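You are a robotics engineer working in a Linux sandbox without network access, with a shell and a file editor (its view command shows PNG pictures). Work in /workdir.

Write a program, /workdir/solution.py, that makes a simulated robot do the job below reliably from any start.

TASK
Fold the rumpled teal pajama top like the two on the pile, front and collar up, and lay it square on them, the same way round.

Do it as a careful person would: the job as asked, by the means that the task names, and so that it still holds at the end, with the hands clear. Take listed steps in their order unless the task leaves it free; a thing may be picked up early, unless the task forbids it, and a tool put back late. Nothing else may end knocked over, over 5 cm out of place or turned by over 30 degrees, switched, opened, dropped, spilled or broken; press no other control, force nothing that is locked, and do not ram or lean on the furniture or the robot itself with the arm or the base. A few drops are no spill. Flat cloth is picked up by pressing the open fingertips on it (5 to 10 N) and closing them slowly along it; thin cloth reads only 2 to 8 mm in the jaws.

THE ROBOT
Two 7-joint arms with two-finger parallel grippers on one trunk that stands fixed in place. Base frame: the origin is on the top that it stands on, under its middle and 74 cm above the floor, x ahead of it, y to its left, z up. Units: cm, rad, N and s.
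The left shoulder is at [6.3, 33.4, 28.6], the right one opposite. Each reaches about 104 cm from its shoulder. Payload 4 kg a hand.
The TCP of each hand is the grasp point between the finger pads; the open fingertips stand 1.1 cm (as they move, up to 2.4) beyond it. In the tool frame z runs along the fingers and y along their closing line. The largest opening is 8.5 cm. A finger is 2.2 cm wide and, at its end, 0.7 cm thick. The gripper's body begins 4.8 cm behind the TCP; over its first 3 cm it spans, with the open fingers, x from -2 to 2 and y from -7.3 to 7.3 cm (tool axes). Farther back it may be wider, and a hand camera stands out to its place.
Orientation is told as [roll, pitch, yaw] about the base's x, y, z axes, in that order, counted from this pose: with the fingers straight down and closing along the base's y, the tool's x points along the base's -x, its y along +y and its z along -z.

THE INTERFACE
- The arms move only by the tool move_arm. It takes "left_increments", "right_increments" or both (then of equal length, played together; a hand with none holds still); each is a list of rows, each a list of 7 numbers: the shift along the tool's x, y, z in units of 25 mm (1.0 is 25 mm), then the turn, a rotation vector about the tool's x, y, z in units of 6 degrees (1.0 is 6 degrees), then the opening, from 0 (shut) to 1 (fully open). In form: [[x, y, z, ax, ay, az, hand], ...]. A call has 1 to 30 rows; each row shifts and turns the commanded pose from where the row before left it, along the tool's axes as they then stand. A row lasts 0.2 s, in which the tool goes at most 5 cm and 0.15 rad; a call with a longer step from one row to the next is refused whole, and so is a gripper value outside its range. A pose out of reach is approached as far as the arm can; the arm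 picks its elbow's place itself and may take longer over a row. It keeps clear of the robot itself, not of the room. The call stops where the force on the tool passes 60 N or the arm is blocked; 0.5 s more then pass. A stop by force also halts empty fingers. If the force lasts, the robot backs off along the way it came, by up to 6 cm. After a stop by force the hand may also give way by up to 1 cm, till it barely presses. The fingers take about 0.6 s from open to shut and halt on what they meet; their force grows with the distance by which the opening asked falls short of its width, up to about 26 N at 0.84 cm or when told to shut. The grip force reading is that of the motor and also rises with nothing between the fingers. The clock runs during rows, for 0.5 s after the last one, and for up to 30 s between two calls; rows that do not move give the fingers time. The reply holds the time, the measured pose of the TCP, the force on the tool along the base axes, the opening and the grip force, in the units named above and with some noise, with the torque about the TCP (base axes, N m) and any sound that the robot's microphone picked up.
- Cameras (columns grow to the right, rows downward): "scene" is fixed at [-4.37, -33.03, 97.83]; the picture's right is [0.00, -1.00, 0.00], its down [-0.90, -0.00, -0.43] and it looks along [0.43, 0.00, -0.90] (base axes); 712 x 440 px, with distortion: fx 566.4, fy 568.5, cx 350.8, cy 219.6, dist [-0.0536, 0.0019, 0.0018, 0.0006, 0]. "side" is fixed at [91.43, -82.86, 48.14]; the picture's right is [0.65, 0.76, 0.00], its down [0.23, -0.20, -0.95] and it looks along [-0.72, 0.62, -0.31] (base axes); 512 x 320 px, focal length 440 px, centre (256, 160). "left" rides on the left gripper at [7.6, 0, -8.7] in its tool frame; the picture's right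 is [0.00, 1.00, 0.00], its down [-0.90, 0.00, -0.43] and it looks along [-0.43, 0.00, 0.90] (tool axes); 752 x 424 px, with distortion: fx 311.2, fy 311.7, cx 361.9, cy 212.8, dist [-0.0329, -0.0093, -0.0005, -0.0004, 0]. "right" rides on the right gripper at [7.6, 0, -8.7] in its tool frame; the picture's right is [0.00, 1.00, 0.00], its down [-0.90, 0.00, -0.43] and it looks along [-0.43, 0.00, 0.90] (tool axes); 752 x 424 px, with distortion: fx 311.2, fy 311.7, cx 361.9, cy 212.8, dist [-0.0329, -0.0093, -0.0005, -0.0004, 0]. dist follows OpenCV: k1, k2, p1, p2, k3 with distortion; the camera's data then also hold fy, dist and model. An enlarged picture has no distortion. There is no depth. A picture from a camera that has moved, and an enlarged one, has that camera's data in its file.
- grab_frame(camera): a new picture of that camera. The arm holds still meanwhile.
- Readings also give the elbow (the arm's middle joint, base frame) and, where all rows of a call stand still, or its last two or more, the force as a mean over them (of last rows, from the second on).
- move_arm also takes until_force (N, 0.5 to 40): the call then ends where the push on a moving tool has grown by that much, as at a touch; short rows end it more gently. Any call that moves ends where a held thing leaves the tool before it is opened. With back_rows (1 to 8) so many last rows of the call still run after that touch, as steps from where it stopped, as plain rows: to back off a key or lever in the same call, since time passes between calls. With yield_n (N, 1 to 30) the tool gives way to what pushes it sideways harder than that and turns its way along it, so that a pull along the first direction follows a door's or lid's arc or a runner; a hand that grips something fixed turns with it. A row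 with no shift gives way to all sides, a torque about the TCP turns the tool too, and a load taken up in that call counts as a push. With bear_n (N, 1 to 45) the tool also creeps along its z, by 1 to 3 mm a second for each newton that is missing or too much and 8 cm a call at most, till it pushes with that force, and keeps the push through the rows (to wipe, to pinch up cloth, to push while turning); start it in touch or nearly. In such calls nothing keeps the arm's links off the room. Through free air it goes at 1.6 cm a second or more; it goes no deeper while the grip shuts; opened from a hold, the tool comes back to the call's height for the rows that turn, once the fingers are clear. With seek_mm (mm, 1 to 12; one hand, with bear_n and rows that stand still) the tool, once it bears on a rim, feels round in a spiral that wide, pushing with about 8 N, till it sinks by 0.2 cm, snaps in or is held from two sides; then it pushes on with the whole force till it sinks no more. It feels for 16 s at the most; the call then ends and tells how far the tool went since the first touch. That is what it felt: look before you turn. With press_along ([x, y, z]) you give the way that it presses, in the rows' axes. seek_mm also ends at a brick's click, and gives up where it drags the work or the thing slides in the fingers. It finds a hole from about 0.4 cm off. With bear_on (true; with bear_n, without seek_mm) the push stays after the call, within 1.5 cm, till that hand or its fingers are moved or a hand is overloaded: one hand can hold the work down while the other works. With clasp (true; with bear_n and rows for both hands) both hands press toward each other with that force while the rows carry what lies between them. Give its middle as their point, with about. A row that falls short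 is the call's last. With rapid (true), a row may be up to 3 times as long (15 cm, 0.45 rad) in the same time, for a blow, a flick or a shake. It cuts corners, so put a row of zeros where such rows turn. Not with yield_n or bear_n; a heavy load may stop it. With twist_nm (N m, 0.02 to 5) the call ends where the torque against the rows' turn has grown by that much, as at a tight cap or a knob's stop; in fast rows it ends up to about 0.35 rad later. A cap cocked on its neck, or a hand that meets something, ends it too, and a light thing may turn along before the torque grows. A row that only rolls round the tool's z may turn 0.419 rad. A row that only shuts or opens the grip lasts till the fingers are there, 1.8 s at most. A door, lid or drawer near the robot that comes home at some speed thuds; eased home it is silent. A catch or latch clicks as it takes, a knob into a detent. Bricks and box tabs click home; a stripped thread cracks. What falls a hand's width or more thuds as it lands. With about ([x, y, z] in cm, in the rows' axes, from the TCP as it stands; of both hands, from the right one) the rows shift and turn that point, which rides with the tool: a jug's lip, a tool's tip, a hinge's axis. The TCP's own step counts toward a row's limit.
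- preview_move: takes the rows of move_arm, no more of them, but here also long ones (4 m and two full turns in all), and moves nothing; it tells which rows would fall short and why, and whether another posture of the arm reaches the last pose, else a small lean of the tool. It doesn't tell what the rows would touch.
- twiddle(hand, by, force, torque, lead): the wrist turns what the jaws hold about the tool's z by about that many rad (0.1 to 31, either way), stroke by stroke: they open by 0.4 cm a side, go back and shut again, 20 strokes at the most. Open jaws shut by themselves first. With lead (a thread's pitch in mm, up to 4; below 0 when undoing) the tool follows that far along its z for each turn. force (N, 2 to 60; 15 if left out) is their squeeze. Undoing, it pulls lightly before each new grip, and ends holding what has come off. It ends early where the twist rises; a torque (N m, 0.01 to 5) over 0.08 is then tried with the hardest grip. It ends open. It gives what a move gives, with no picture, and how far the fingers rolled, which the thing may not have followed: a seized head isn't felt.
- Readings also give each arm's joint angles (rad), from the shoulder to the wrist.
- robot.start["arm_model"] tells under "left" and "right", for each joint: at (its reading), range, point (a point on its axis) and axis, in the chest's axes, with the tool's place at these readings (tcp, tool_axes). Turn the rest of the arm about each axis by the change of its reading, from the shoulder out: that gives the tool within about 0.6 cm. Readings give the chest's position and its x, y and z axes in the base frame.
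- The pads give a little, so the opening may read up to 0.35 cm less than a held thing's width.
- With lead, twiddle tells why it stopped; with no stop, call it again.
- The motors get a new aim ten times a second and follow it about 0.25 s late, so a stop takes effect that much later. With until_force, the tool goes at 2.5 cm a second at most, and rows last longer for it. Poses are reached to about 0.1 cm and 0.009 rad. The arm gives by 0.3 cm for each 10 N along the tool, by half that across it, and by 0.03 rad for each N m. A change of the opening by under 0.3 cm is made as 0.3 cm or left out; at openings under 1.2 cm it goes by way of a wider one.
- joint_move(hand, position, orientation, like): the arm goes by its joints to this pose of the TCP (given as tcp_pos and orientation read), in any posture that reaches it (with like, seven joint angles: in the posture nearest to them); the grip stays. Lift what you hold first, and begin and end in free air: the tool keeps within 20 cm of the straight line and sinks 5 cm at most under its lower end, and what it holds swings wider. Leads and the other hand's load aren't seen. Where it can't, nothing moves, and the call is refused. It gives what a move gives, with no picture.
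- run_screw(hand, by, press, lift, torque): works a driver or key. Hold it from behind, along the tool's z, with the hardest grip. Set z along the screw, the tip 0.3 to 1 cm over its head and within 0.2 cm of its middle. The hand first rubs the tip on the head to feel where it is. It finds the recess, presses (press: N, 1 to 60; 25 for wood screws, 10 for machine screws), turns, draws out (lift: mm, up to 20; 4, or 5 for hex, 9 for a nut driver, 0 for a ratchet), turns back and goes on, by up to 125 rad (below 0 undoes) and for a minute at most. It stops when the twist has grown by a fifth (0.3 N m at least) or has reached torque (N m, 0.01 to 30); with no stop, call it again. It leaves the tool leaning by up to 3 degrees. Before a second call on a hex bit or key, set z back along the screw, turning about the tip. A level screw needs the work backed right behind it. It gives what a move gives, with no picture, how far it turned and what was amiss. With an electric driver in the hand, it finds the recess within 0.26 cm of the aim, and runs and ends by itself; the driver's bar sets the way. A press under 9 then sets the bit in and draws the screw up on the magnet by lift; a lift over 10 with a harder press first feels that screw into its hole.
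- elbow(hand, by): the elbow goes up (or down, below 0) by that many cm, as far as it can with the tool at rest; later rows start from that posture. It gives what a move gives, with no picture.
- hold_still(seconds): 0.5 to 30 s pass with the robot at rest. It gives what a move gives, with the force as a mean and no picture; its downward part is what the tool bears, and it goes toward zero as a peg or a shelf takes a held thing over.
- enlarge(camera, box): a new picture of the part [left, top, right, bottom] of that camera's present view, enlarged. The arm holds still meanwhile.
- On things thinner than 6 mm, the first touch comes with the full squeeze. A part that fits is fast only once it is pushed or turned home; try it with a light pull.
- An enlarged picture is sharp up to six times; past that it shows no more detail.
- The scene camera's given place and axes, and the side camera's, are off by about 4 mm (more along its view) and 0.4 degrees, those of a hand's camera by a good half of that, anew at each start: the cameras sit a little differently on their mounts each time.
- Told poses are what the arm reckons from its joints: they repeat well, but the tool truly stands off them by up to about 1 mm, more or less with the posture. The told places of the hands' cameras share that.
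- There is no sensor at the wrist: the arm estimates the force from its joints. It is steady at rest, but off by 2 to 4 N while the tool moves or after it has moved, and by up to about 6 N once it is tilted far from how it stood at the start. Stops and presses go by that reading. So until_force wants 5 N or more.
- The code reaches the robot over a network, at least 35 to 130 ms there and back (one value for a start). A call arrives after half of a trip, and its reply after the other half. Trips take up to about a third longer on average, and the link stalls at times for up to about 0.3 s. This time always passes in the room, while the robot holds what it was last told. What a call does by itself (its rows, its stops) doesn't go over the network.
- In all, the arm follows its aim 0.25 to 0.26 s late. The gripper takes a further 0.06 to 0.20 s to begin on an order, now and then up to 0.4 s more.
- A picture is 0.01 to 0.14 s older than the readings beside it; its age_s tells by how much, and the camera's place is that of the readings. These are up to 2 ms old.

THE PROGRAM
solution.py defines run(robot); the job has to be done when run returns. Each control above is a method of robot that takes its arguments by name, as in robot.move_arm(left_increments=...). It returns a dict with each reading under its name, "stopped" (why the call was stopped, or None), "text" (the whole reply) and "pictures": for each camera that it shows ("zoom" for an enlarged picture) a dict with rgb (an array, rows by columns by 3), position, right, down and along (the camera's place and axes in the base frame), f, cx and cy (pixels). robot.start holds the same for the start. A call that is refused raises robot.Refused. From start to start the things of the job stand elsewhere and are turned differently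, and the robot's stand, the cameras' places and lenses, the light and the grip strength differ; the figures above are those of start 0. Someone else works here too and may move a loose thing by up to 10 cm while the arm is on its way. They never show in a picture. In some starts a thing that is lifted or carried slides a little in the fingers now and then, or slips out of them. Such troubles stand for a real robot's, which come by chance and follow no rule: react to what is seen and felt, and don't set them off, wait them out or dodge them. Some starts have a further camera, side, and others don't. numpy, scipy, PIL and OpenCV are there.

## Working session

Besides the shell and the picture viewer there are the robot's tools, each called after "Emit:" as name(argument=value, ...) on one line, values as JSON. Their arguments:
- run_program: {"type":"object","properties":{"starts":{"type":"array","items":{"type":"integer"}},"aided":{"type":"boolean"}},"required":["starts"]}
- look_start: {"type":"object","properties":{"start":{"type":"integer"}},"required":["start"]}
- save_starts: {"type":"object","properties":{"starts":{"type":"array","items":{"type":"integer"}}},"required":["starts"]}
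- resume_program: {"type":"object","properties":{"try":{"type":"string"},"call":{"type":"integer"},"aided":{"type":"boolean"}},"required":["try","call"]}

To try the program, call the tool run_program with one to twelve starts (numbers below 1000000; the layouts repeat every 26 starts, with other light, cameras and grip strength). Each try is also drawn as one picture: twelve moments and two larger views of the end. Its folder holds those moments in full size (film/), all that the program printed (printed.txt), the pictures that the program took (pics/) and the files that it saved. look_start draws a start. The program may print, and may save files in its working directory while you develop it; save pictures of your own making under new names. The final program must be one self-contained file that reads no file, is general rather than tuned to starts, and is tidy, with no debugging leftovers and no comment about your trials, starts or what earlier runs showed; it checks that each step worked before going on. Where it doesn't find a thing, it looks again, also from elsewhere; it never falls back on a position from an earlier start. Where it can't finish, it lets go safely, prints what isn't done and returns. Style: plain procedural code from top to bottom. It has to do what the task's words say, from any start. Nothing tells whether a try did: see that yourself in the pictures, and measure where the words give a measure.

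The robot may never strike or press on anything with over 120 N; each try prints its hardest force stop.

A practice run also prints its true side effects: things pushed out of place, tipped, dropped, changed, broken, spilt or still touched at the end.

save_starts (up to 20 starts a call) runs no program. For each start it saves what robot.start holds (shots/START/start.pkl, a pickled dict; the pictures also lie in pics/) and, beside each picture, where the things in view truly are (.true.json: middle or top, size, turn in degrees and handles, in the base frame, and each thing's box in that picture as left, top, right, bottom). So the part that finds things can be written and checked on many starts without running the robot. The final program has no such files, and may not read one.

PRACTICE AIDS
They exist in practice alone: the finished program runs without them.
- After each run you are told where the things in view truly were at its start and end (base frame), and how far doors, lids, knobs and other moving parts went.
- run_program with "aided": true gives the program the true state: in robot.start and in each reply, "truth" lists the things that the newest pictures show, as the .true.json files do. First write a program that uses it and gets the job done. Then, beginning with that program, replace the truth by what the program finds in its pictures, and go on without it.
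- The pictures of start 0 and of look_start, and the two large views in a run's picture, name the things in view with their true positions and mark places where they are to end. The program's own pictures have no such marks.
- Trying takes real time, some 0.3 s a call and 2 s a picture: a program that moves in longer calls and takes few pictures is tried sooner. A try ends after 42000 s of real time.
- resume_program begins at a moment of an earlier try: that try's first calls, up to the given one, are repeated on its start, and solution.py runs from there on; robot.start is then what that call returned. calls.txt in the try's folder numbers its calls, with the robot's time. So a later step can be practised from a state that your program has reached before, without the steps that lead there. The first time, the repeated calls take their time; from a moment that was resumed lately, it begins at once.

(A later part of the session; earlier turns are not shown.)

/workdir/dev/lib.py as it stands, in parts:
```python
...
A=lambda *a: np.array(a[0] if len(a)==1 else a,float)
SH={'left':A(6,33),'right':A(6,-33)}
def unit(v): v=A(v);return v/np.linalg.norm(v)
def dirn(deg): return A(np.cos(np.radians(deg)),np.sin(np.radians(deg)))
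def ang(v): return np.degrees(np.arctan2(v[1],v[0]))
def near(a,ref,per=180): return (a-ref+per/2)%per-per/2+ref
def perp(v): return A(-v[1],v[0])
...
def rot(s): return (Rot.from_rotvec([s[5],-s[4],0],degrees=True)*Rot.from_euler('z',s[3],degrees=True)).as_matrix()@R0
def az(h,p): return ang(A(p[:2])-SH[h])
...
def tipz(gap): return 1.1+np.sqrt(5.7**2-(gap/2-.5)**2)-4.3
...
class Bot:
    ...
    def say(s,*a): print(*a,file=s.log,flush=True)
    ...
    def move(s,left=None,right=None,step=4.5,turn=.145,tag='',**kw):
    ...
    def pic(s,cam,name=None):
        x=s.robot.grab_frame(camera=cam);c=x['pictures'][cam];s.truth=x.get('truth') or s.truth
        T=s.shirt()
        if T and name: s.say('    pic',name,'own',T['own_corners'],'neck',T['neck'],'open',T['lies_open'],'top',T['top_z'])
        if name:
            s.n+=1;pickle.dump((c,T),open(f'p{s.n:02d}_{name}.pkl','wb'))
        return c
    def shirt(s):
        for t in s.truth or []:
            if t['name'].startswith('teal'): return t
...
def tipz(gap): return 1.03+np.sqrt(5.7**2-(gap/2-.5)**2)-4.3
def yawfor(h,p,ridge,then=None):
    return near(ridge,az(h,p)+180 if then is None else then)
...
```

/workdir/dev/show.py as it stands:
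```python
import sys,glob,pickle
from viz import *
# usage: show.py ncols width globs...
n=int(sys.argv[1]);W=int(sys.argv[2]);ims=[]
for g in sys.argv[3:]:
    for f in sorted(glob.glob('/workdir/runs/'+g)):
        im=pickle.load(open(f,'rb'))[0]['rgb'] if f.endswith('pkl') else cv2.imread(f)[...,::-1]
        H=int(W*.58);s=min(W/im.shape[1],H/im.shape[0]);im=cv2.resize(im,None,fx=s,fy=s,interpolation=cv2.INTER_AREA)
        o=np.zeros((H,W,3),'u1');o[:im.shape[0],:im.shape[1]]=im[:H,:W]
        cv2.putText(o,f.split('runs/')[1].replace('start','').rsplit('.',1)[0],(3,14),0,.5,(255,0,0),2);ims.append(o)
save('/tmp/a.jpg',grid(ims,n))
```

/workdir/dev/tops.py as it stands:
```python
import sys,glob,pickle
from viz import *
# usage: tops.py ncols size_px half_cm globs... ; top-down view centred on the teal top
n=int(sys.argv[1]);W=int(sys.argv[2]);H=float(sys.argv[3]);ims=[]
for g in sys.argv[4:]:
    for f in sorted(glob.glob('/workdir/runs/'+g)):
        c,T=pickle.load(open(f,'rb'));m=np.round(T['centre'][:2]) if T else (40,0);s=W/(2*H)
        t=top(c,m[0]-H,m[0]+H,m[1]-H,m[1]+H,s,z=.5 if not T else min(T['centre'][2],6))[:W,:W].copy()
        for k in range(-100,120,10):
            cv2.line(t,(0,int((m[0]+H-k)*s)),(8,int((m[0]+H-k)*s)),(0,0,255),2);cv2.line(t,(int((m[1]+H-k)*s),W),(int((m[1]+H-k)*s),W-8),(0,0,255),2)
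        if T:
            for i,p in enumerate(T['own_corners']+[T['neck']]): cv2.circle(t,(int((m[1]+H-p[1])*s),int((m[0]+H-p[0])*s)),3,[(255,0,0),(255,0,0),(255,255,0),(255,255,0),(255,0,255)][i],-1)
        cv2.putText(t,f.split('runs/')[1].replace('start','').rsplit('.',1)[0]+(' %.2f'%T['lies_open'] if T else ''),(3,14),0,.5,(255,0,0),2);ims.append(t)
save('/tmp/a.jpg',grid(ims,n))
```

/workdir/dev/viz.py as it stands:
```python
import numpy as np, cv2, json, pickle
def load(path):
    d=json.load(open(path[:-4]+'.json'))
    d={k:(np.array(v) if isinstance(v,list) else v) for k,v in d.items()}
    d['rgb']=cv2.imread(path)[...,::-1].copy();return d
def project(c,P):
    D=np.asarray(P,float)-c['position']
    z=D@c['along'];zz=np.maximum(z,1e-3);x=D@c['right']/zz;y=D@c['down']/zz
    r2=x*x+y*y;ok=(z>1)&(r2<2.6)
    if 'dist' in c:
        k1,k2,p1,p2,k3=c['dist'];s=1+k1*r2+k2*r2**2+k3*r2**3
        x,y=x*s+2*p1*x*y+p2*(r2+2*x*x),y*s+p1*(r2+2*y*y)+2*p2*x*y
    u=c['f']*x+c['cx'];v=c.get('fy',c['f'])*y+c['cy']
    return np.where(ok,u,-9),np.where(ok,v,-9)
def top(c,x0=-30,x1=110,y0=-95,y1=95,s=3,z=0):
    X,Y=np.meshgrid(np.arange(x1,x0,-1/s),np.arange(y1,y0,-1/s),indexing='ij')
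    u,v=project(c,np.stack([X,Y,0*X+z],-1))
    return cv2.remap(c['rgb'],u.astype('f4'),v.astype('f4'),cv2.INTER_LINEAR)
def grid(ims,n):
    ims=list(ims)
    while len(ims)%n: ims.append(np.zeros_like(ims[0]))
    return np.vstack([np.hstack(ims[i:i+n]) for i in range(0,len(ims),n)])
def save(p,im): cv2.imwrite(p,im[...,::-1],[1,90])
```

Emit:
run_program(starts=[1,3,7,8,11,13,18,21,22,27,29,33], aided=true)

```text
start 1: the program ran to its end; ended at 53 s after 15 calls; force stops 0; side effects: none; picture: runs/006_start1/film.png
truly, at the start (base frame, cm): teal pajama top middle [66.9, -50.0, 2.2], its own corners (two of the hem, then the upper outer ends) [[71.4, -53.3, 0.3], [66.2, -50.0, 0.2], [70.7, -44.1, 0.1], [59.1, -59.6, 0.2]], the middle of its top edge [61.6, -47.8, 0.2], 22% lying open
truly, at the end (base frame, cm): teal pajama top middle [29.3, -9.9, 1.1], its own corners (two of the hem, then the upper outer ends) [[37.2, -22.0, 0.2], [44.7, -0.9, 0.2], [25.6, 10.8, 1.3], [22.7, -24.6, 2.2]], the middle of its top edge [25.9, -1.1, 0.2], 47% lying open

start 3: the program ran to its end; ended at 57 s after 15 calls; force stops 0; side effects: none; picture: runs/006_start3/film.png
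truly, at the start (base frame, cm): teal pajama top middle [53.3, -49.8, 2.2], its own corners (two of the hem, then the upper outer ends) [[58.3, -52.1, 0.3], [52.6, -49.9, 0.2], [55.8, -43.3, 0.1], [47.5, -60.7, 0.2]], the middle of its top edge [47.6, -48.7, 0.2], 22% lying open
truly, at the end (base frame, cm): teal pajama top middle [60.8, -9.7, 0.2], its own corners (two of the hem, then the upper outer ends) [[47.7, -22.4, 0.2], [53.9, 6.7, 0.2], [69.7, -1.7, -13.4], [60.2, -24.3, 2.0]], the middle of its top edge [55.2, -1.2, 1.2], 35% lying open

start 7: the program ran to its end; ended at 56 s after 15 calls; force stops 0; side effects: none; picture: runs/006_start7/film.png
truly, at the start (base frame, cm): teal pajama top middle [54.0, -53.5, 2.2], its own corners (two of the hem, then the upper outer ends) [[58.4, -56.9, 0.3], [53.3, -53.4, 0.2], [58.0, -47.8, 0.1], [45.9, -62.7, 0.2]], the middle of its top edge [48.8, -51.1, 0.2], 22% lying open
truly, at the end (base frame, cm): teal pajama top middle [27.2, -27.4, 1.4], its own corners (two of the hem, then the upper outer ends) [[37.4, -36.4, 0.2], [35.1, -7.9, 1.2], [11.4, -30.0, 0.5], [25.1, -41.1, 1.2]], the middle of its top edge [22.9, -20.0, 0.2], 42% lying open

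start 8: the program ran to its end; ended at 57 s after 15 calls; force stops 0; side effects: none; picture: runs/006_start8/film.png
truly, at the start (base frame, cm): teal pajama top middle [52.4, -47.3, 2.2], its own corners (two of the hem, then the upper outer ends) [[58.0, -47.5, 0.3], [51.8, -47.6, 0.2], [52.3, -40.3, 0.1], [51.2, -59.5, 0.2]], the middle of its top edge [46.8, -48.4, 0.2], 22% lying open
truly, at the end (base frame, cm): teal pajama top middle [59.6, -7.8, -0.7], its own corners (two of the hem, then the upper outer ends) [[46.7, -23.4, 0.2], [47.9, 4.1, 0.2], [65.9, 5.9, -14.4], [59.7, -23.5, 1.7]], the middle of its top edge [56.9, 1.2, 0.8], 41% lying open

start 11: the program ran to its end; ended at 50 s after 15 calls; force stops 0; side effects: none; picture: runs/006_start11/film.png
truly, at the start (base frame, cm): teal pajama top middle [59.5, -43.7, 2.2], its own corners (two of the hem, then the upper outer ends) [[65.0, -43.4, 0.3], [58.9, -44.0, 0.2], [58.7, -36.7, 0.1], [59.3, -56.0, 0.2]], the middle of its top edge [53.9, -45.2, 0.2], 22% lying open
truly, at the end (base frame, cm): teal pajama top middle [34.8, 0.6, 0.5], its own corners (two of the hem, then the upper outer ends) [[37.4, 7.2, 1.5], [26.4, 26.8, 1.0], [57.3, 11.6, 0.1], [24.1, -25.0, 1.2]], the middle of its top edge [46.9, -12.7, 0.2], 76% lying open

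start 13: the program ran to its end; ended at 57 s after 15 calls; force stops 0; side effects: none; picture: runs/006_start13/film.png
truly, at the start (base frame, cm): teal pajama top middle [60.0, -46.3, 2.2], its own corners (two of the hem, then the upper outer ends) [[64.6, -49.4, 0.3], [59.3, -46.3, 0.2], [63.5, -40.3, 0.1], [52.5, -56.1, 0.2]], the middle of its top edge [54.6, -44.3, 0.2], 22% lying open
truly, at the end (base frame, cm): teal pajama top middle [60.6, -15.7, 1.8], its own corners (two of the hem, then the upper outer ends) [[48.1, -29.2, 0.2], [53.9, -0.1, 0.2], [74.6, -14.0, 0.1], [63.2, -22.0, 3.4]], the middle of its top edge [56.6, -6.9, 0.9], 36% lying open

start 18: the program ran to its end; ended at 53 s after 15 calls; force stops 0; side effects: none; picture: runs/006_start18/film.png
truly, at the start (base frame, cm): teal pajama top middle [59.6, -45.7, 2.2], its own corners (two of the hem, then the upper outer ends) [[63.8, -49.3, 0.3], [58.9, -45.5, 0.2], [63.9, -40.1, 0.1], [50.9, -54.4, 0.2]], the middle of its top edge [54.5, -42.9, 0.2], 22% lying open
truly, at the end (base frame, cm): teal pajama top middle [30.1, -2.0, 0.9], its own corners (two of the hem, then the upper outer ends) [[38.2, -17.8, 0.2], [47.0, -0.4, 0.2], [26.5, 25.0, 1.1], [20.0, -16.8, 0.2]], the middle of its top edge [28.1, 5.9, 0.2], 52% lying open

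start 21: the program ran to its end; ended at 59 s after 15 calls; force stops 0; side effects: none; picture: runs/006_start21/film.png
truly, at the start (base frame, cm): teal pajama top middle [61.5, -46.3, 2.2], its own corners (two of the hem, then the upper outer ends) [[67.0, -46.4, 0.3], [60.8, -46.6, 0.2], [61.3, -39.3, 0.1], [60.3, -58.6, 0.2]], the middle of its top edge [55.8, -47.4, 0.2], 22% lying open
truly, at the end (base frame, cm): teal pajama top middle [61.3, -12.6, 1.7], its own corners (two of the hem, then the upper outer ends) [[60.4, -10.3, 0.2], [68.9, -22.0, 0.9], [70.0, 4.8, -4.8], [61.1, -23.1, 1.6]], the middle of its top edge [50.2, -3.6, 1.4], 36% lying open

start 22: the program ran to its end; ended at 60 s after 15 calls; force stops 0; side effects: none; picture: runs/006_start22/film.png
truly, at the start (base frame, cm): teal pajama top middle [60.6, -48.5, 2.2], its own corners (two of the hem, then the upper outer ends) [[65.9, -50.2, 0.3], [59.9, -48.7, 0.2], [62.3, -41.8, 0.1], [56.1, -60.0, 0.2]], the middle of its top edge [54.8, -48.1, 0.2], 22% lying open
truly, at the end (base frame, cm): teal pajama top middle [27.4, -36.1, 1.8], its own corners (two of the hem, then the upper outer ends) [[36.8, -32.7, 0.2], [29.0, -24.3, 2.8], [26.3, -52.2, 2.6], [28.4, -27.8, 0.2]], the middle of its top edge [17.4, -42.9, 0.3], 34% lying open

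start 27: the program ran to its end; ended at 53 s after 15 calls; force stops 0; side effects: none; picture: runs/006_start27/film.png
truly, at the start (base frame, cm): teal pajama top middle [66.9, -50.0, 2.2], its own corners (two of the hem, then the upper outer ends) [[71.5, -53.2, 0.3], [66.2, -50.0, 0.2], [70.7, -44.1, 0.1], [59.1, -59.6, 0.2]], the middle of its top edge [61.6, -47.8, 0.2], 22% lying open
truly, at the end (base frame, cm): teal pajama top middle [57.0, -5.1, 0.2], its own corners (two of the hem, then the upper outer ends) [[49.0, -24.3, 0.2], [39.4, 0.6, 0.9], [59.3, 14.5, -11.1], [61.2, -22.0, 1.8]], the middle of its top edge [50.1, 0.7, 0.6], 48% lying open

start 29: the program ran to its end; ended at 51 s after 15 calls; force stops 0; side effects: none; picture: runs/006_start29/film.png
truly, at the start (base frame, cm): teal pajama top middle [53.3, -49.8, 2.2], its own corners (two of the hem, then the upper outer ends) [[58.3, -52.1, 0.3], [52.6, -49.9, 0.2], [55.8, -43.3, 0.1], [47.5, -60.7, 0.2]], the middle of its top edge [47.6, -48.7, 0.2], 22% lying open
truly, at the end (base frame, cm): teal pajama top middle [28.6, 5.6, 1.3], its own corners (two of the hem, then the upper outer ends) [[27.7, -17.9, 0.3], [45.2, 6.2, 0.2], [24.8, 29.8, 0.1], [23.3, -13.2, 0.1]], the middle of its top edge [29.6, 9.4, 0.2], 42% lying open

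start 33: the program ran to its end; ended at 65 s after 15 calls; force stops 0; side effects: none; picture: runs/006_start33/film.png
truly, at the start (base frame, cm): teal pajama top middle [54.0, -53.5, 2.2], its own corners (two of the hem, then the upper outer ends) [[58.4, -56.9, 0.3], [53.3, -53.4, 0.2], [58.0, -47.8, 0.1], [45.9, -62.7, 0.2]], the middle of its top edge [48.8, -51.1, 0.2], 22% lying open
truly, at the end (base frame, cm): teal pajama top middle [60.3, -11.0, -0.5], its own corners (two of the hem, then the upper outer ends) [[47.1, -31.0, 0.3], [43.8, 0.8, 0.2], [64.9, -3.7, -15.6], [63.6, -22.2, 3.7]], the middle of its top edge [62.3, -0.3, 1.9], 48% lying open
```

```bash
cd /workdir/dev; for s in 1 3 11; do grep -E '^\[|!|yaw|^left' ../runs/006_start$s/log.txt | cut -c1-150 | tr '\n' ';'; echo; echo; done; for s in 1 3 7 8 11 13 18 21 22 27 29 33; do echo $s $(grep -A2 -E '^\[(pinch|spread)' ../runs/006_start$s/log.txt | grep -E '^    [lr]' | sed -E 's/^ +([lr]).*err (\[[^]]*\]).*gap ([0-9.]+ [0-9.]+).*/\1 \2 \3 |/'); done; python3 tops.py 4 450 35 '006_*/p02*'
```

```text
[jm] t=8.0 (+8.0, 0 rows) real 6s ;[jm] t=15.3 (+7.3, 0 rows) real 6s ;[pinch] t=22.2 (+6.9, 24 rows) real 128s ;yaw 84.97522409696359 90.0;[lift] t=28.0 (+5.8, 26 rows) real 188s ;[lay] t=32.9 (+4.9, 21 rows) real 160s ;left [34.02426166  1.54782208] 75.49335840247568 -104.50664159752434;[pinch] t=39.3 (+6.4, 21 rows) real 250s ;[spread] t=42.7 (+3.4, 14 rows) real 124s ;[layflat] t=48.7 (+6.0, 25 rows) real 196s ;    ! left hand out of reach, approached as far as the arm can: row 20 (row 20: joint 4 at its end (1 is at the shoulder); short by 1.0 cm and 0.0 rad;    ! right hand out of reach, approached as far as the arm can: row 20 (row 20: joint 4 at its end (1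 is at the shoulder); short by 1.5 cm and 0.0 ra;[look] t=52.8 (+4.1, 12 rows) real 26s ;

[jm] t=8.1 (+8.1, 0 rows) real 7s ;[jm] t=15.6 (+7.5, 0 rows) real 7s ;[pinch] t=22.3 (+6.7, 22 rows) real 144s ;yaw 96.37367969398065 130.0;[lift] t=28.1 (+5.8, 26 rows) real 188s ;[lay] t=33.1 (+5.0, 21 rows) real 186s ;left [29.99266667 -3.07795001] 113.27290406408198 -66.72709593591802;[pinch] t=43.4 (+10.3, 19 rows) real 438s ;[spread] t=46.9 (+3.5, 14 rows) real 99s ;[layflat] t=53.3 (+6.4, 26 rows) real 92s ;[look] t=56.7 (+3.4, 13 rows) real 16s ;

[jm] t=7.6 (+7.6, 0 rows) real 6s ;[jm] t=15.2 (+7.6, 0 rows) real 6s ;[pinch] t=21.2 (+6.0, 20 rows) real 130s ;yaw 123.53363024756413 130.0;[lift] t=26.8 (+5.6, 25 rows) real 166s ;[lay] t=31.2 (+4.4, 19 rows) real 120s ;left [35.47082039 -8.24164079] 116.56505117707803 -63.43494882292197;[pinch] t=37.4 (+6.2, 20 rows) real 228s ;[spread] t=40.9 (+3.5, 15 rows) real 131s ;[layflat] t=47.0 (+6.1, 25 rows) real 127s ;    ! left hand out of reach, approached as far as the arm can: row 20 (row 20: joint 4 at its end (1 is at the shoulder); short by 1.0 cm and 0.0 rad;    ! right hand out of reach, approached as far as the arm can: row 20 (row 20: joint 4 at its end (1 is at the shoulder); short by 1.8 cm and 0.0 ra;[look] t=50.1 (+3.1, 12 rows) real 36s ;

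1 r [ 0.29 -0.12 0.54] 0.44 27.6 | l [ 0.17 -0.12 0.27] 0.35 30.9 | l [-0.07 -0.19 0.01] 0.35 29.8 | r [-0.03 0.19 0.09] 0.4 26.3 |
3 r [ 0.39 -0.13 0.56] 0.44 33.9 | l [-0.13 -0.26 0.52] 0.8 4.7 | l [-0.21 -0.68 0.05] 0.4 33.0 | r [-0.2 0.72 0.03] 0.36 34.4 |
7 r [ 0.33 -0.14 0.64] 0.48 28.3 | l [ 0.11 -0.15 0.32] 0.36 28.6 | l [-0.16 -0.57 0.07] 0.36 29.0 | r [-0.13 0.67 0.12] 0.36 28.9 |
8 r [ 0.4 -0.06 0.68] 0.43 33.5 | l [-0.05 -0.21 0.37] 0.48 33.4 | l [-0.17 -0.61 0.02] 0.48 33.9 | r [-0.03 0.6 0.12] 0.36 33.6 |
11 r [ 0.29 -0.01 0.68] 0.48 34.8 | l [-0.12 -0.48 0.98] 0.43 35.1 | l [-0.07 -0.07 -0.03] 0.29 34.7 | r [0.03 0.06 0. ] 0.19 35.3 |
13 r [ 0.35 -0.13 0.62] 0.44 41.4 | l [ 0.11 -0.12 0.35] 0.4 29.6 | l [-0.16 -0.88 0.1 ] 0.36 28.7 | r [-0.11 0.96 0.16] 0.36 41.2 |
18 r [ 0.35 -0.06 0.65] 0.43 40.6 | l [ 0.22 -0.18 0.37] 0.36 24.7 | l [-0.04 -0.08 0. ] 0.36 24.6 | r [-0.07 0.23 0.08] 0.41 40.8 |
21 r [ 0.32 -0. 0.65] 0.44 40.7 | l [ 0.07 -0.26 0.67] 0.52 40.9 | l [-0.16 -1.13 0.27] 0.44 40.7 | r [-0.17 1.33 0.13] 0.4 40.9 |
22 r [ 0.32 -0.06 0.63] 0.64 9.2 | l [ 0.21 -0.31 0.52] 0.44 19.7 | l [-0.25 -0.54 0.04] 0.39 20.2 | r [-0.18 0.71 0.09] 0.32 19.9 |
27 r [ 0.3 -0.09 0.63] 0.51 21.0 | l [ 0.21 -0.13 0.34] 0.4 12.8 | l [ 0.01 -0.29 0.04] 0.4 12.4 | r [-0.08 0.18 0.08] 0.44 20.7 |
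29 r [ 0.39 -0.12 0.61] 0.44 41.9 | l [ 0.07 -0.13 0.36] 0.32 30.4 | l [-0.13 -0.27 0.11] 0.32 30.5 | r [-0.03 0.37 0.04] 0.36 41.5 |
33 r [ 0.27 -0.18 0.64] 0.6 10.1 | l [ 0.17 -0.16 0.35] 0.36 8.2 | l [-0.18 -0.52 0.1 ] 0.36 7.2 | r [-0.04 0.74 0.28] 0.36 23.0 |
```

View /tmp/a.jpg

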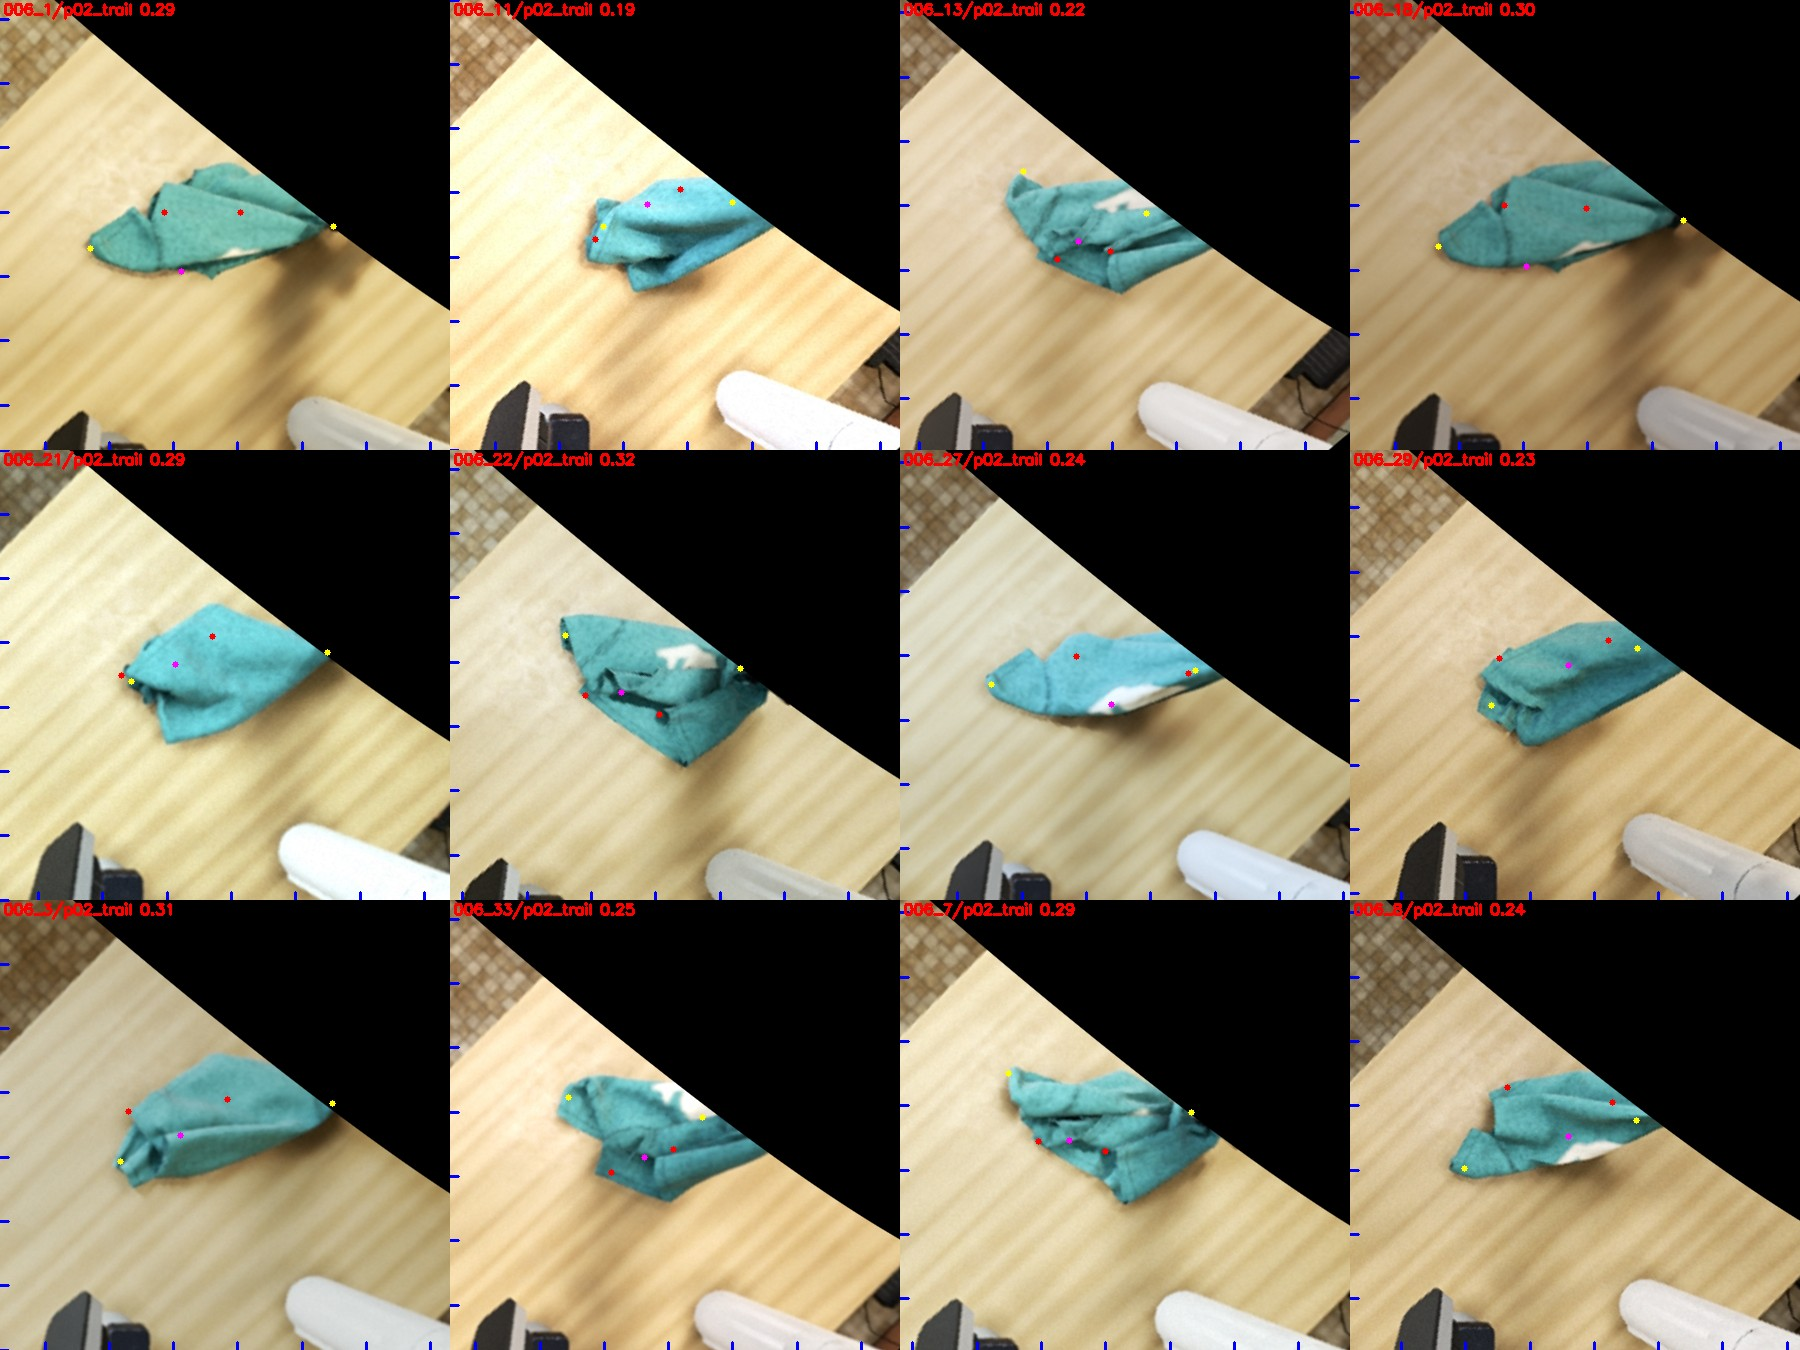

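```bash
cd /workdir/dev; python3 tops.py 4 400 35 '006_*/p05*'; cp /tmp/a.jpg /tmp/b.jpg;  python3 show.py 4 440 '006_*/p03*'
```

```text
(no output)
```

View /tmp/b.jpg

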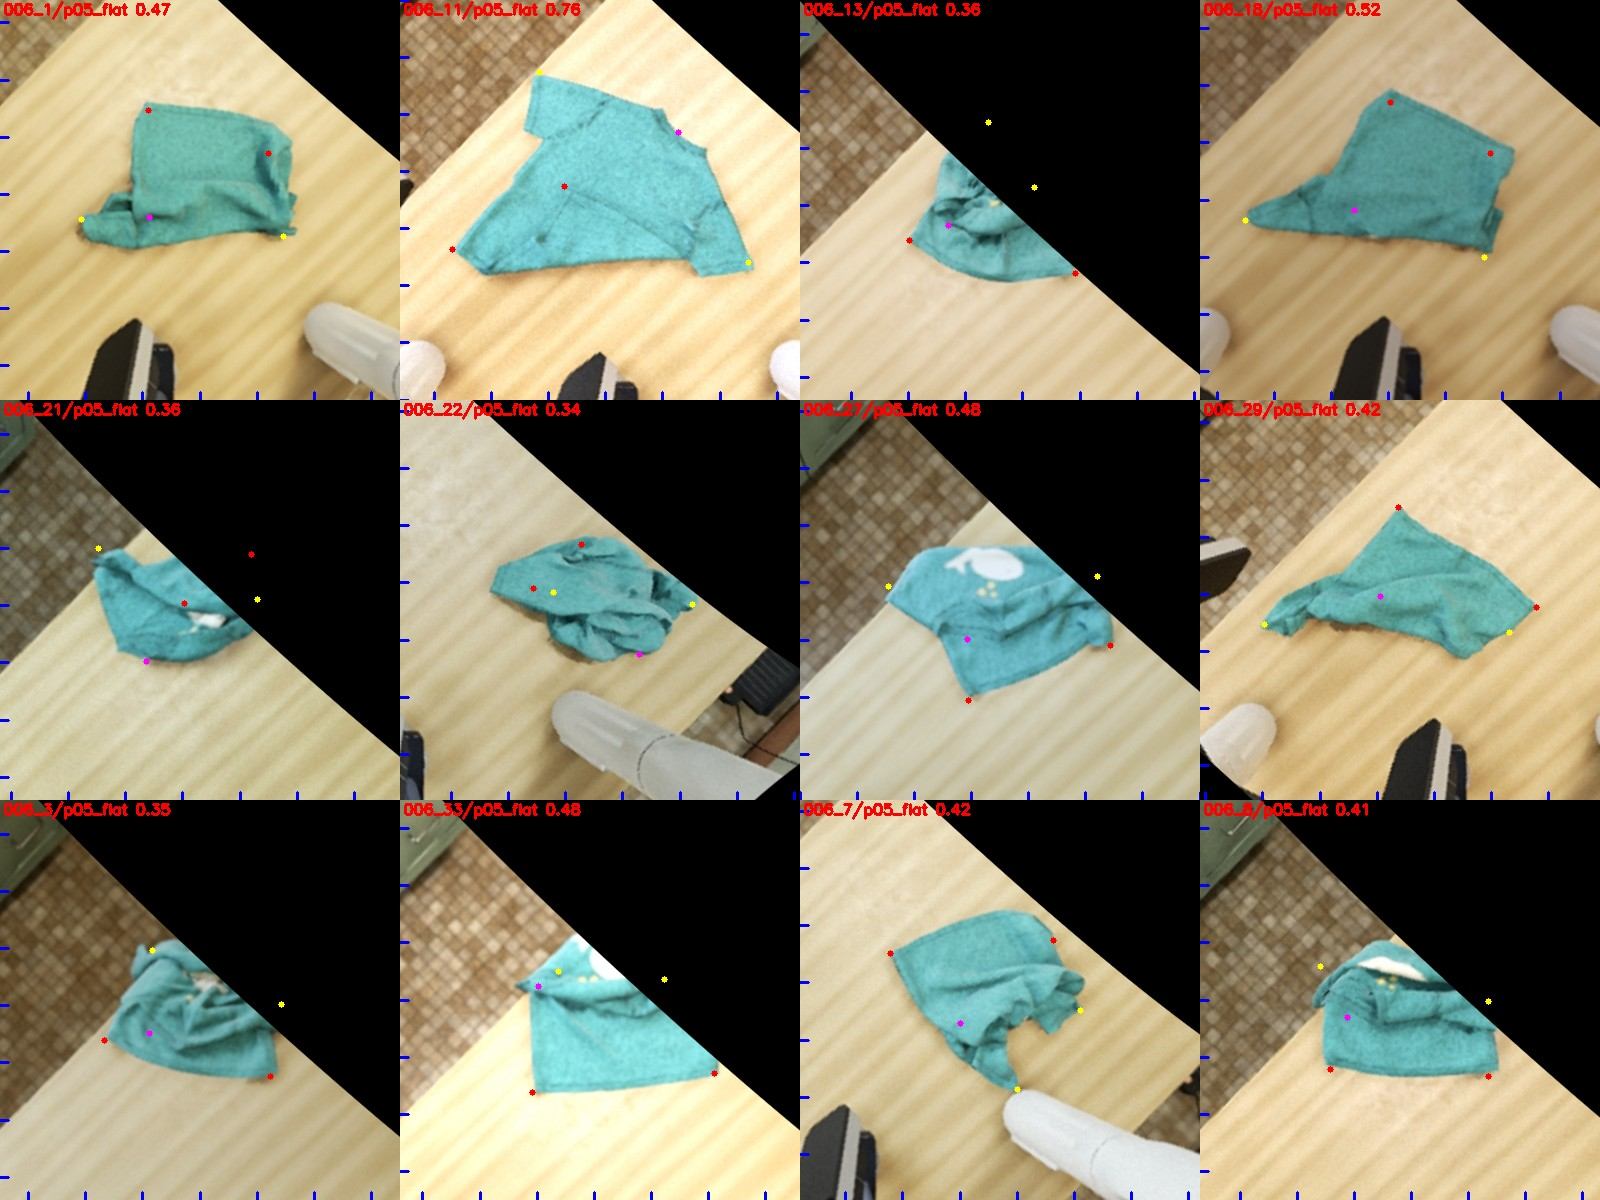

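View /tmp/a.jpg

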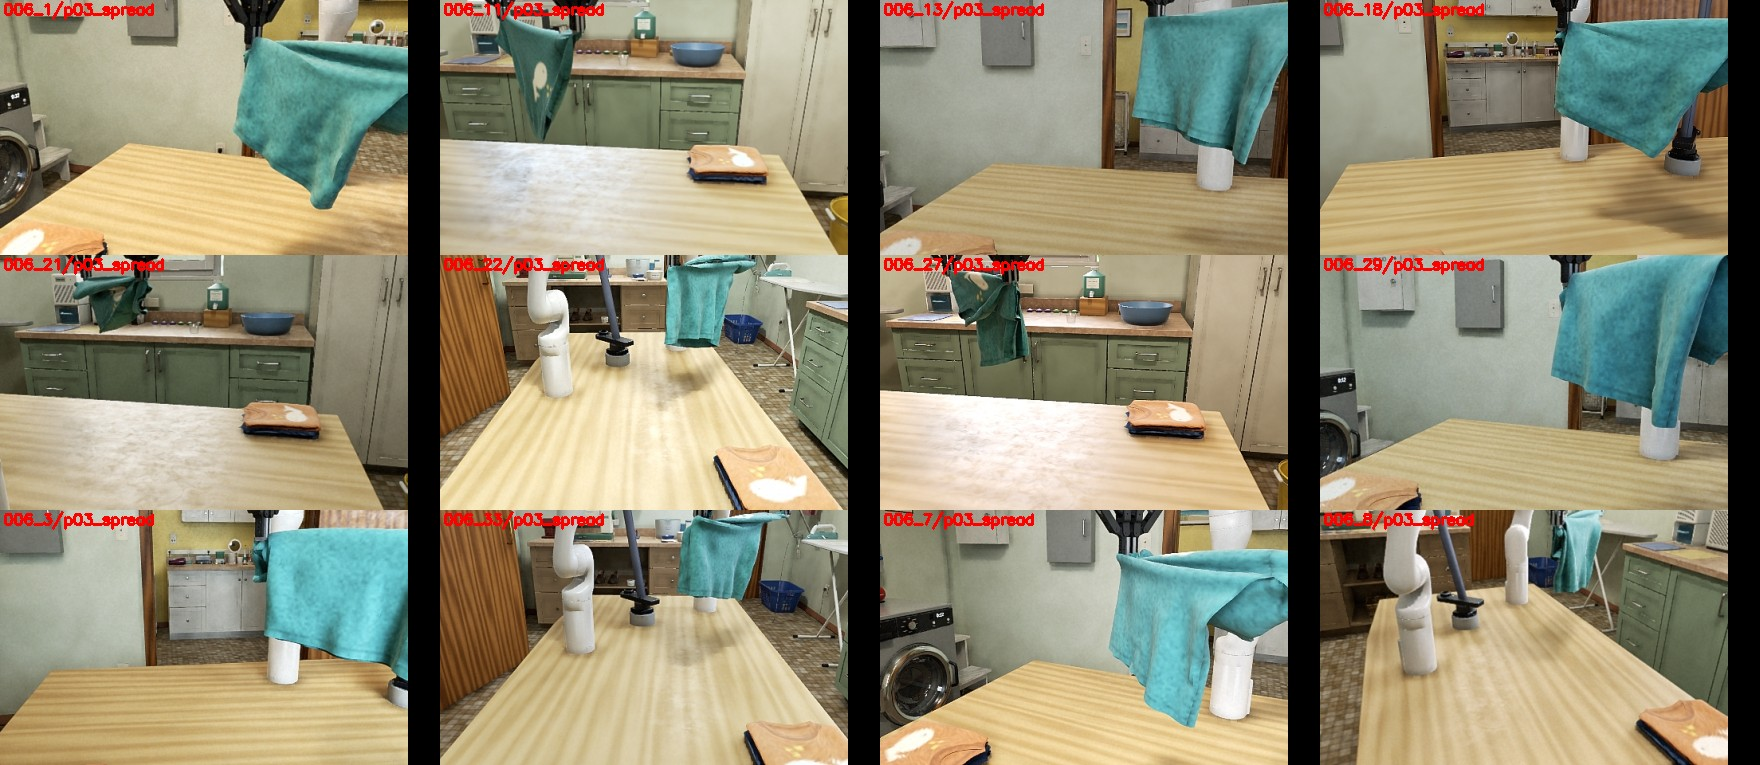

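```bash
cd /workdir/dev; python3 -c "
from lib import *
import glob
c,T=pickle.load(open('../runs/006_start11/p05_flat.pkl','rb'))
a,b=A(T['own_corners'][2][:2]),A(T['own_corners'][3][:2]);ex=unit(b-a);ey=perp(ex);n=A(T['neck'][:2])
if (n-a)@ey<0: ey=-ey
o=(a+b)/2;s=16
U,V=np.meshgrid(np.arange(-30,30,1/s),np.arange(14,-38,-1/s))
P=o+U[...,None]*ex+V[...,None]*ey
u,v=project(c,np.dstack([P,0*U+.4]));t=cv2.remap(c['rgb'],u.astype('f4'),v.astype('f4'),cv2.INTER_CUBIC)
for k in range(-30,30,5): cv2.line(t,((k+30)*s,0),((k+30)*s,2000),(255,0,0),1);cv2.putText(t,str(k),((k+30)*s,14),0,.5,(0,0,0),2)
for k in range(-35,14,5): cv2.line(t,(0,(14-k)*s),(2000,(14-k)*s),(255,0,0),1);cv2.putText(t,str(k),(0,(14-k)*s),0,.5,(0,0,0),2)
for p in T['own_corners']+[T['neck']]: print(((A(p[:2])-o)@ex).round(1),((A(p[:2])-o)@ey).round(1))
save('/tmp/a.jpg',t)
"; cat ../runs/006_start11/calls.txt | tail -5
```

```text
-8.1 -11.8
-15.2 -33.1
-24.7 -0.0
24.7 -0.0
0.3 8.6
11 41.1 s grab_frame
12 47.0 s move_arm
13 50.1 s move_arm
14 50.2 s grab_frame
15 50.3 s grab_frame
```

View /tmp/a.jpg

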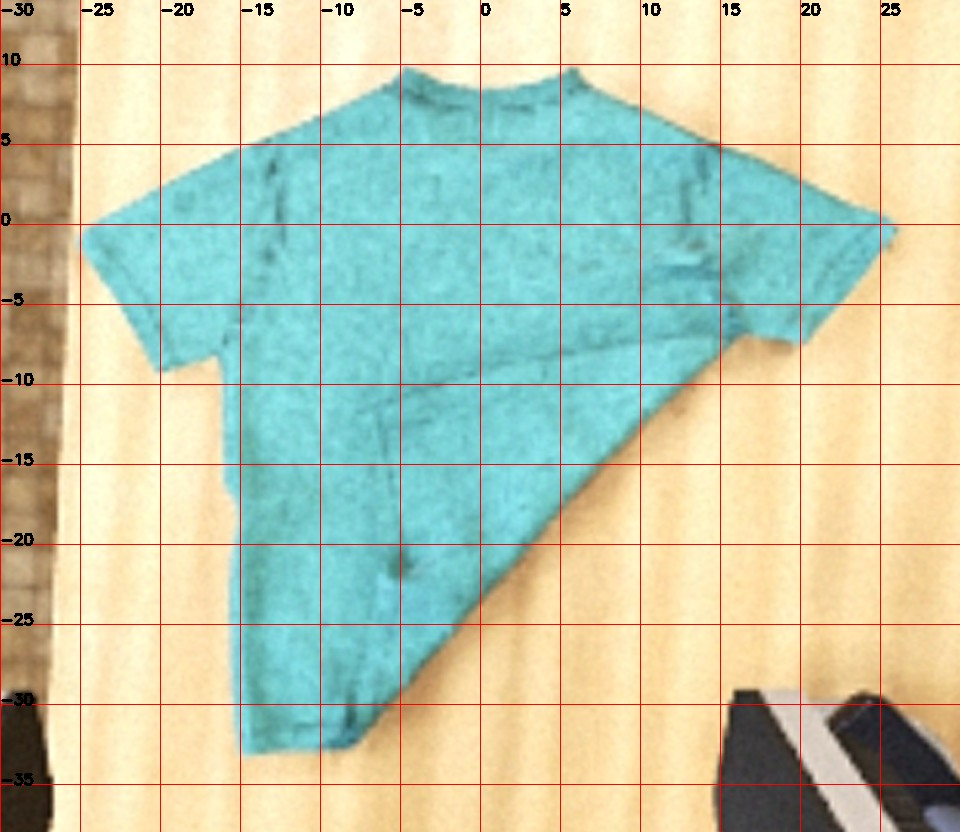

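```bash
cd /workdir; cat >> dev/lib.py <<'EOF'
def variant(name):
    for i in range(100):
        try: os.close(os.open(f'/tmp/variant_{name}_{i}',os.O_CREAT|os.O_EXCL));return i
        except FileExistsError: pass
def autolean(h,p,z=2.4,lo=27,hi=70):
    v=A(p[:2])-SH[h];r=np.linalg.norm(v)
    for t in sorted(np.arange(-40,85,2.),key=abs):
        wr=r-31*np.sin(np.radians(t));wz=z+31*np.cos(np.radians(t))-28.6
        if lo<=np.hypot(wr,wz)<=hi and wr>8: return v/r*t
    return v/r*60
def ridge_lean(h,p,yaw,z=2.4):
    """lean about the closing line only"""
    d=dirn(yaw)
    for t in sorted(np.arange(-70,71,2.),key=abs):
        w=A(*(A(p[:2])-SH[h]-d*31*np.sin(np.radians(t))),z+31*np.cos(np.radians(t))-28.6)
        if 26<=np.linalg.norm(w)<=70: return d*t
    return d*0
def pinch(b,G,gap=3.5,z0=0,press=-.15,above=6,tag='pinch'):
    W={}
    for h,(p,y) in G.items():
        l=ridge_lean(h,p,y);t=np.radians(np.linalg.norm(l));u=dirn(ang(l))
        low=tipz(gap)*np.cos(t)+1.1*np.sin(t);q=A(p)-u*(tipz(gap)-.5)*np.sin(t)
        W[h]=[dict(s=[*q,z0+above+2,y,*l,gap]),dict(z=z0+low+1.2,n=2),dict(z=z0+low-press,n=2),dict(g=0,n=4,ramp=True,d=[0,0,.04]),dict(d=[0,0,.02],n=1)]
    b.move(**W,tag=tag)
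def look(b,c,name,h=None,height=58):
    h=h or ('left' if c[1]>0 else 'right');o='left' if h=='right' else 'right'
    park=viewpose(o,SH[o]+dirn(35 if o=='left' else -35)*50);park[2]=25;park[:2]=SH[o]+dirn(az(o,park))*38
    b.move(**{h:[dict(s=viewpose(h,c,height)),dict(n=1)],o:[dict(s=park),dict(n=1)]},step=9,turn=.25,rapid=True,tag='look')
    return b.pic(h,name)
def viewpose(h,target,height=55,gap=8.5):
    d=unit(A(target[:2])-SH[h]);r=np.linalg.norm(A(target[:2])-SH[h])
    s=A(0,0,0,ang(d)+180,*(d*25.5),gap);R=rot(s)
    cam=A(*(A(target[:2])-d*.18*height),height)
    s[:3]=cam-R@A(7.6,0,-8.7);return s
class Fr:
    def __init__(s,o,hd): s.o=A(o);s.hd=hd;s.ey=dirn(hd);s.ex=dirn(hd-90)
    def __call__(s,a,b): return s.o+a*s.ex+b*s.ey
def frame_from(T,idx):
    """similarity from template keypoints (indices into own corners + neck) to truth"""
    best=None
    for sg in (1,-1):
        K=A([[-15.3*sg,0],[15.3*sg,0],[24.7*sg,33],[-24.7*sg,33],[0,41.6]])[idx];P=A(T['own_corners']+[T['neck']])[idx,:2]
        za=(K-K.mean(0))@[1,1j];zb=(P-P.mean(0))@[1,1j];th=np.angle(np.sum(zb*za.conj()));e=np.abs(za*np.exp(1j*th)-zb).max()
        o=P.mean(0)@[1,1j]-(K.mean(0)@[1,1j])*np.exp(1j*th)
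        if best is None or e<best[0]: best=(e,Fr((o.real,o.imag),np.degrees(th)+90),sg)
    return best
def letgo(n=2,g=3,up=6): return [dict(g=g,n=n,ramp=True,d=[0,0,.3]),dict(d=[0,0,.2]),dict(d=[0,0,up])]
def arc(p,q,z0,z1,H,n=6):
    return [dict(p=[*(A(p)+(A(q)-A(p))*(1-np.cos(t))/2),z0+(z1-z0)*t/np.pi+H*np.sin(t)]) for t in np.linspace(0,np.pi,n+1)[1:]]
EOF
cat > solution.py <<'EOF'
import sys; sys.path.insert(0,'/workdir/dev')
from lib import *
def run(robot):
    v=variant('f1');b=Bot(robot);b.pic('left','start');T=b.shirt();b.say('variant',v,time.strftime('%H:%M:%S'))
    e,F,sg=frame_from(T,[1,2,3,4]);b.say(e,sg,F.o,F.hd)
    hem=(sg*14.4,1.8);cuff=(sg*23,32.3)
    pl,pr=F(*hem),F(*cuff);yl=yawfor('left',pl,F.hd,190);yr=yawfor('right',pr,F.hd,215)
    pinch(b,{'left':(pl,yl),'right':(pr,yr)})
    G=Fr((43,13),-85);rotn=near(G.hd-F.hd,0,360)
    fh=8.0 if v==0 else 9.3
    fold=lambda bb: fh+(9.3-fh)*min(1,bb/20)
    def at(k,a,z): return dict(p=[*G(sg*a,k[1]),z])
    W={}
    for h,k,y in (('left',hem,yl),('right',cuff,yr)):
        r=abs(k[0]);H=r+25.3+2.4;f=fold(k[1])
        W[h]=[dict(d=[0,0,10]),dict(**at(k,-20,H+1),yaw=y+rotn,lean=[0,0]),dict(n=2,d=[0,0,.1]),at(k,-15,H-5),at(k,f-4,r-f+6),at(k,f+(r-f)*.7,(r-f)*.7+2.4)]
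    W['right'][1]['lean']=[15,8];W['right'][4]['lean']=[0,0];W['right'][5]['lean']=[10,2]
    b.move(**W,tag='lay',step=4)
    b.pic('side','laid');b.pic('scene','laid')
    W={}
    for h,k in (('left',hem),('right',cuff)):
        r=abs(k[0]);f=fold(k[1]);R=r-f
        W[h]=[dict(**at(k,f,R*.85+2.4),lean=[0,0],n=2),dict(**at(k,f-R*.65,R*.55+2.6),n=2),dict(**at(k,f-R+.8,3.6),n=2)]+letgo()
    b.move(**W,tag='fold1',step=3.5)
    look(b,G(0,21),'fold1');T=b.shirt()
    e,F,s2=frame_from(T,[0,3,4]);b.say(e,s2,F.o,F.hd)
    hem=(-sg*14.4,1.8);cuff=(-sg*23,32.3);pl,pr=F(*hem),F(*cuff)
    pinch(b,{'left':(pl,yawfor('left',pl,F.hd)),'right':(pr,yawfor('right',pr,F.hd+20))})
    W={}
    for h,k in (('left',hem),('right',cuff)):
        R=abs(k[0])-fold(k[1]);W[h]=arc(F(*k),F(-sg*(fold(k[1])-R+.8),k[1]),2.5,3.9,R*.8,8)+letgo()
    W['right'][4]['lean']=[0,0]
    b.move(**W,tag='fold2',step=3.5)
    look(b,G(0,21),'fold2')
    if v==0:
        p=F(0,1.5);pinch(b,{'left':(p,yawfor('left',p,F.hd+90,140))},z0=.3)
        b.move(left=arc(p,F(0,36.5),2.7,4.6,14,12)+letgo(),tag='cross')
    else:
        pl,pr=F(-sg*7.5,39),F(sg*7.5,39)
        pinch(b,{'left':(pl,yawfor('left',pl,F.hd,90)),'right':(pr,yawfor('right',pr,F.hd,270))},z0=.3)
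        b.move(left=arc(pl,F(-sg*7.5,1.5),2.7,4.4,15,12)+letgo(),right=arc(pr,F(sg*7.5,1.5),2.7,4.4,15,12)+letgo(),tag='cross')
    look(b,F(0,25 if v==0 else 10),'cross',height=40)
    b.pic('side','cross');b.say(time.strftime('%H:%M:%S'))
EOF
```

```text
(no output)
```

Emit:
resume_program(try="006_start11", call=13, aided=true)

```text
start 11: the program ran to its end; ended at 113 s after 18 calls; force stops 0; side effects: none; picture: runs/007_start11/film.png
truly, at the start (base frame, cm): teal pajama top middle [59.5, -43.7, 2.2], its own corners (two of the hem, then the upper outer ends) [[65.0, -43.4, 0.3], [58.9, -44.0, 0.2], [58.7, -36.7, 0.1], [59.3, -56.0, 0.2]], the middle of its top edge [53.9, -45.2, 0.2], 22% lying open
truly, at the end (base frame, cm): teal pajama top middle [47.4, -11.9, 2.4], its own corners (two of the hem, then the upper outer ends) [[48.3, 3.3, 0.4], [47.8, -20.9, 4.7], [44.9, -20.3, 2.5], [53.1, -17.4, 2.3]], the middle of its top edge [47.2, -20.8, 0.2], 21% lying open
```

Emit:
resume_program(try="006_start11", call=13, aided=true)

```text
start 11: the program ran to its end; ended at 114 s after 18 calls; force stops 0; side effects: none; picture: runs/008_start11/film.png
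truly, at the start (base frame, cm): teal pajama top middle [59.5, -43.7, 2.2], its own corners (two of the hem, then the upper outer ends) [[65.0, -43.4, 0.3], [58.9, -44.0, 0.2], [58.7, -36.7, 0.1], [59.3, -56.0, 0.2]], the middle of its top edge [53.9, -45.2, 0.2], 22% lying open
truly, at the end (base frame, cm): teal pajama top middle [46.4, -8.2, 1.5], its own corners (two of the hem, then the upper outer ends) [[32.4, 6.8, 0.5], [46.6, 13.0, 1.4], [46.2, -19.9, 1.9], [54.8, -15.3, 2.6]], the middle of its top edge [45.1, -22.3, 0.2], 39% lying open
```

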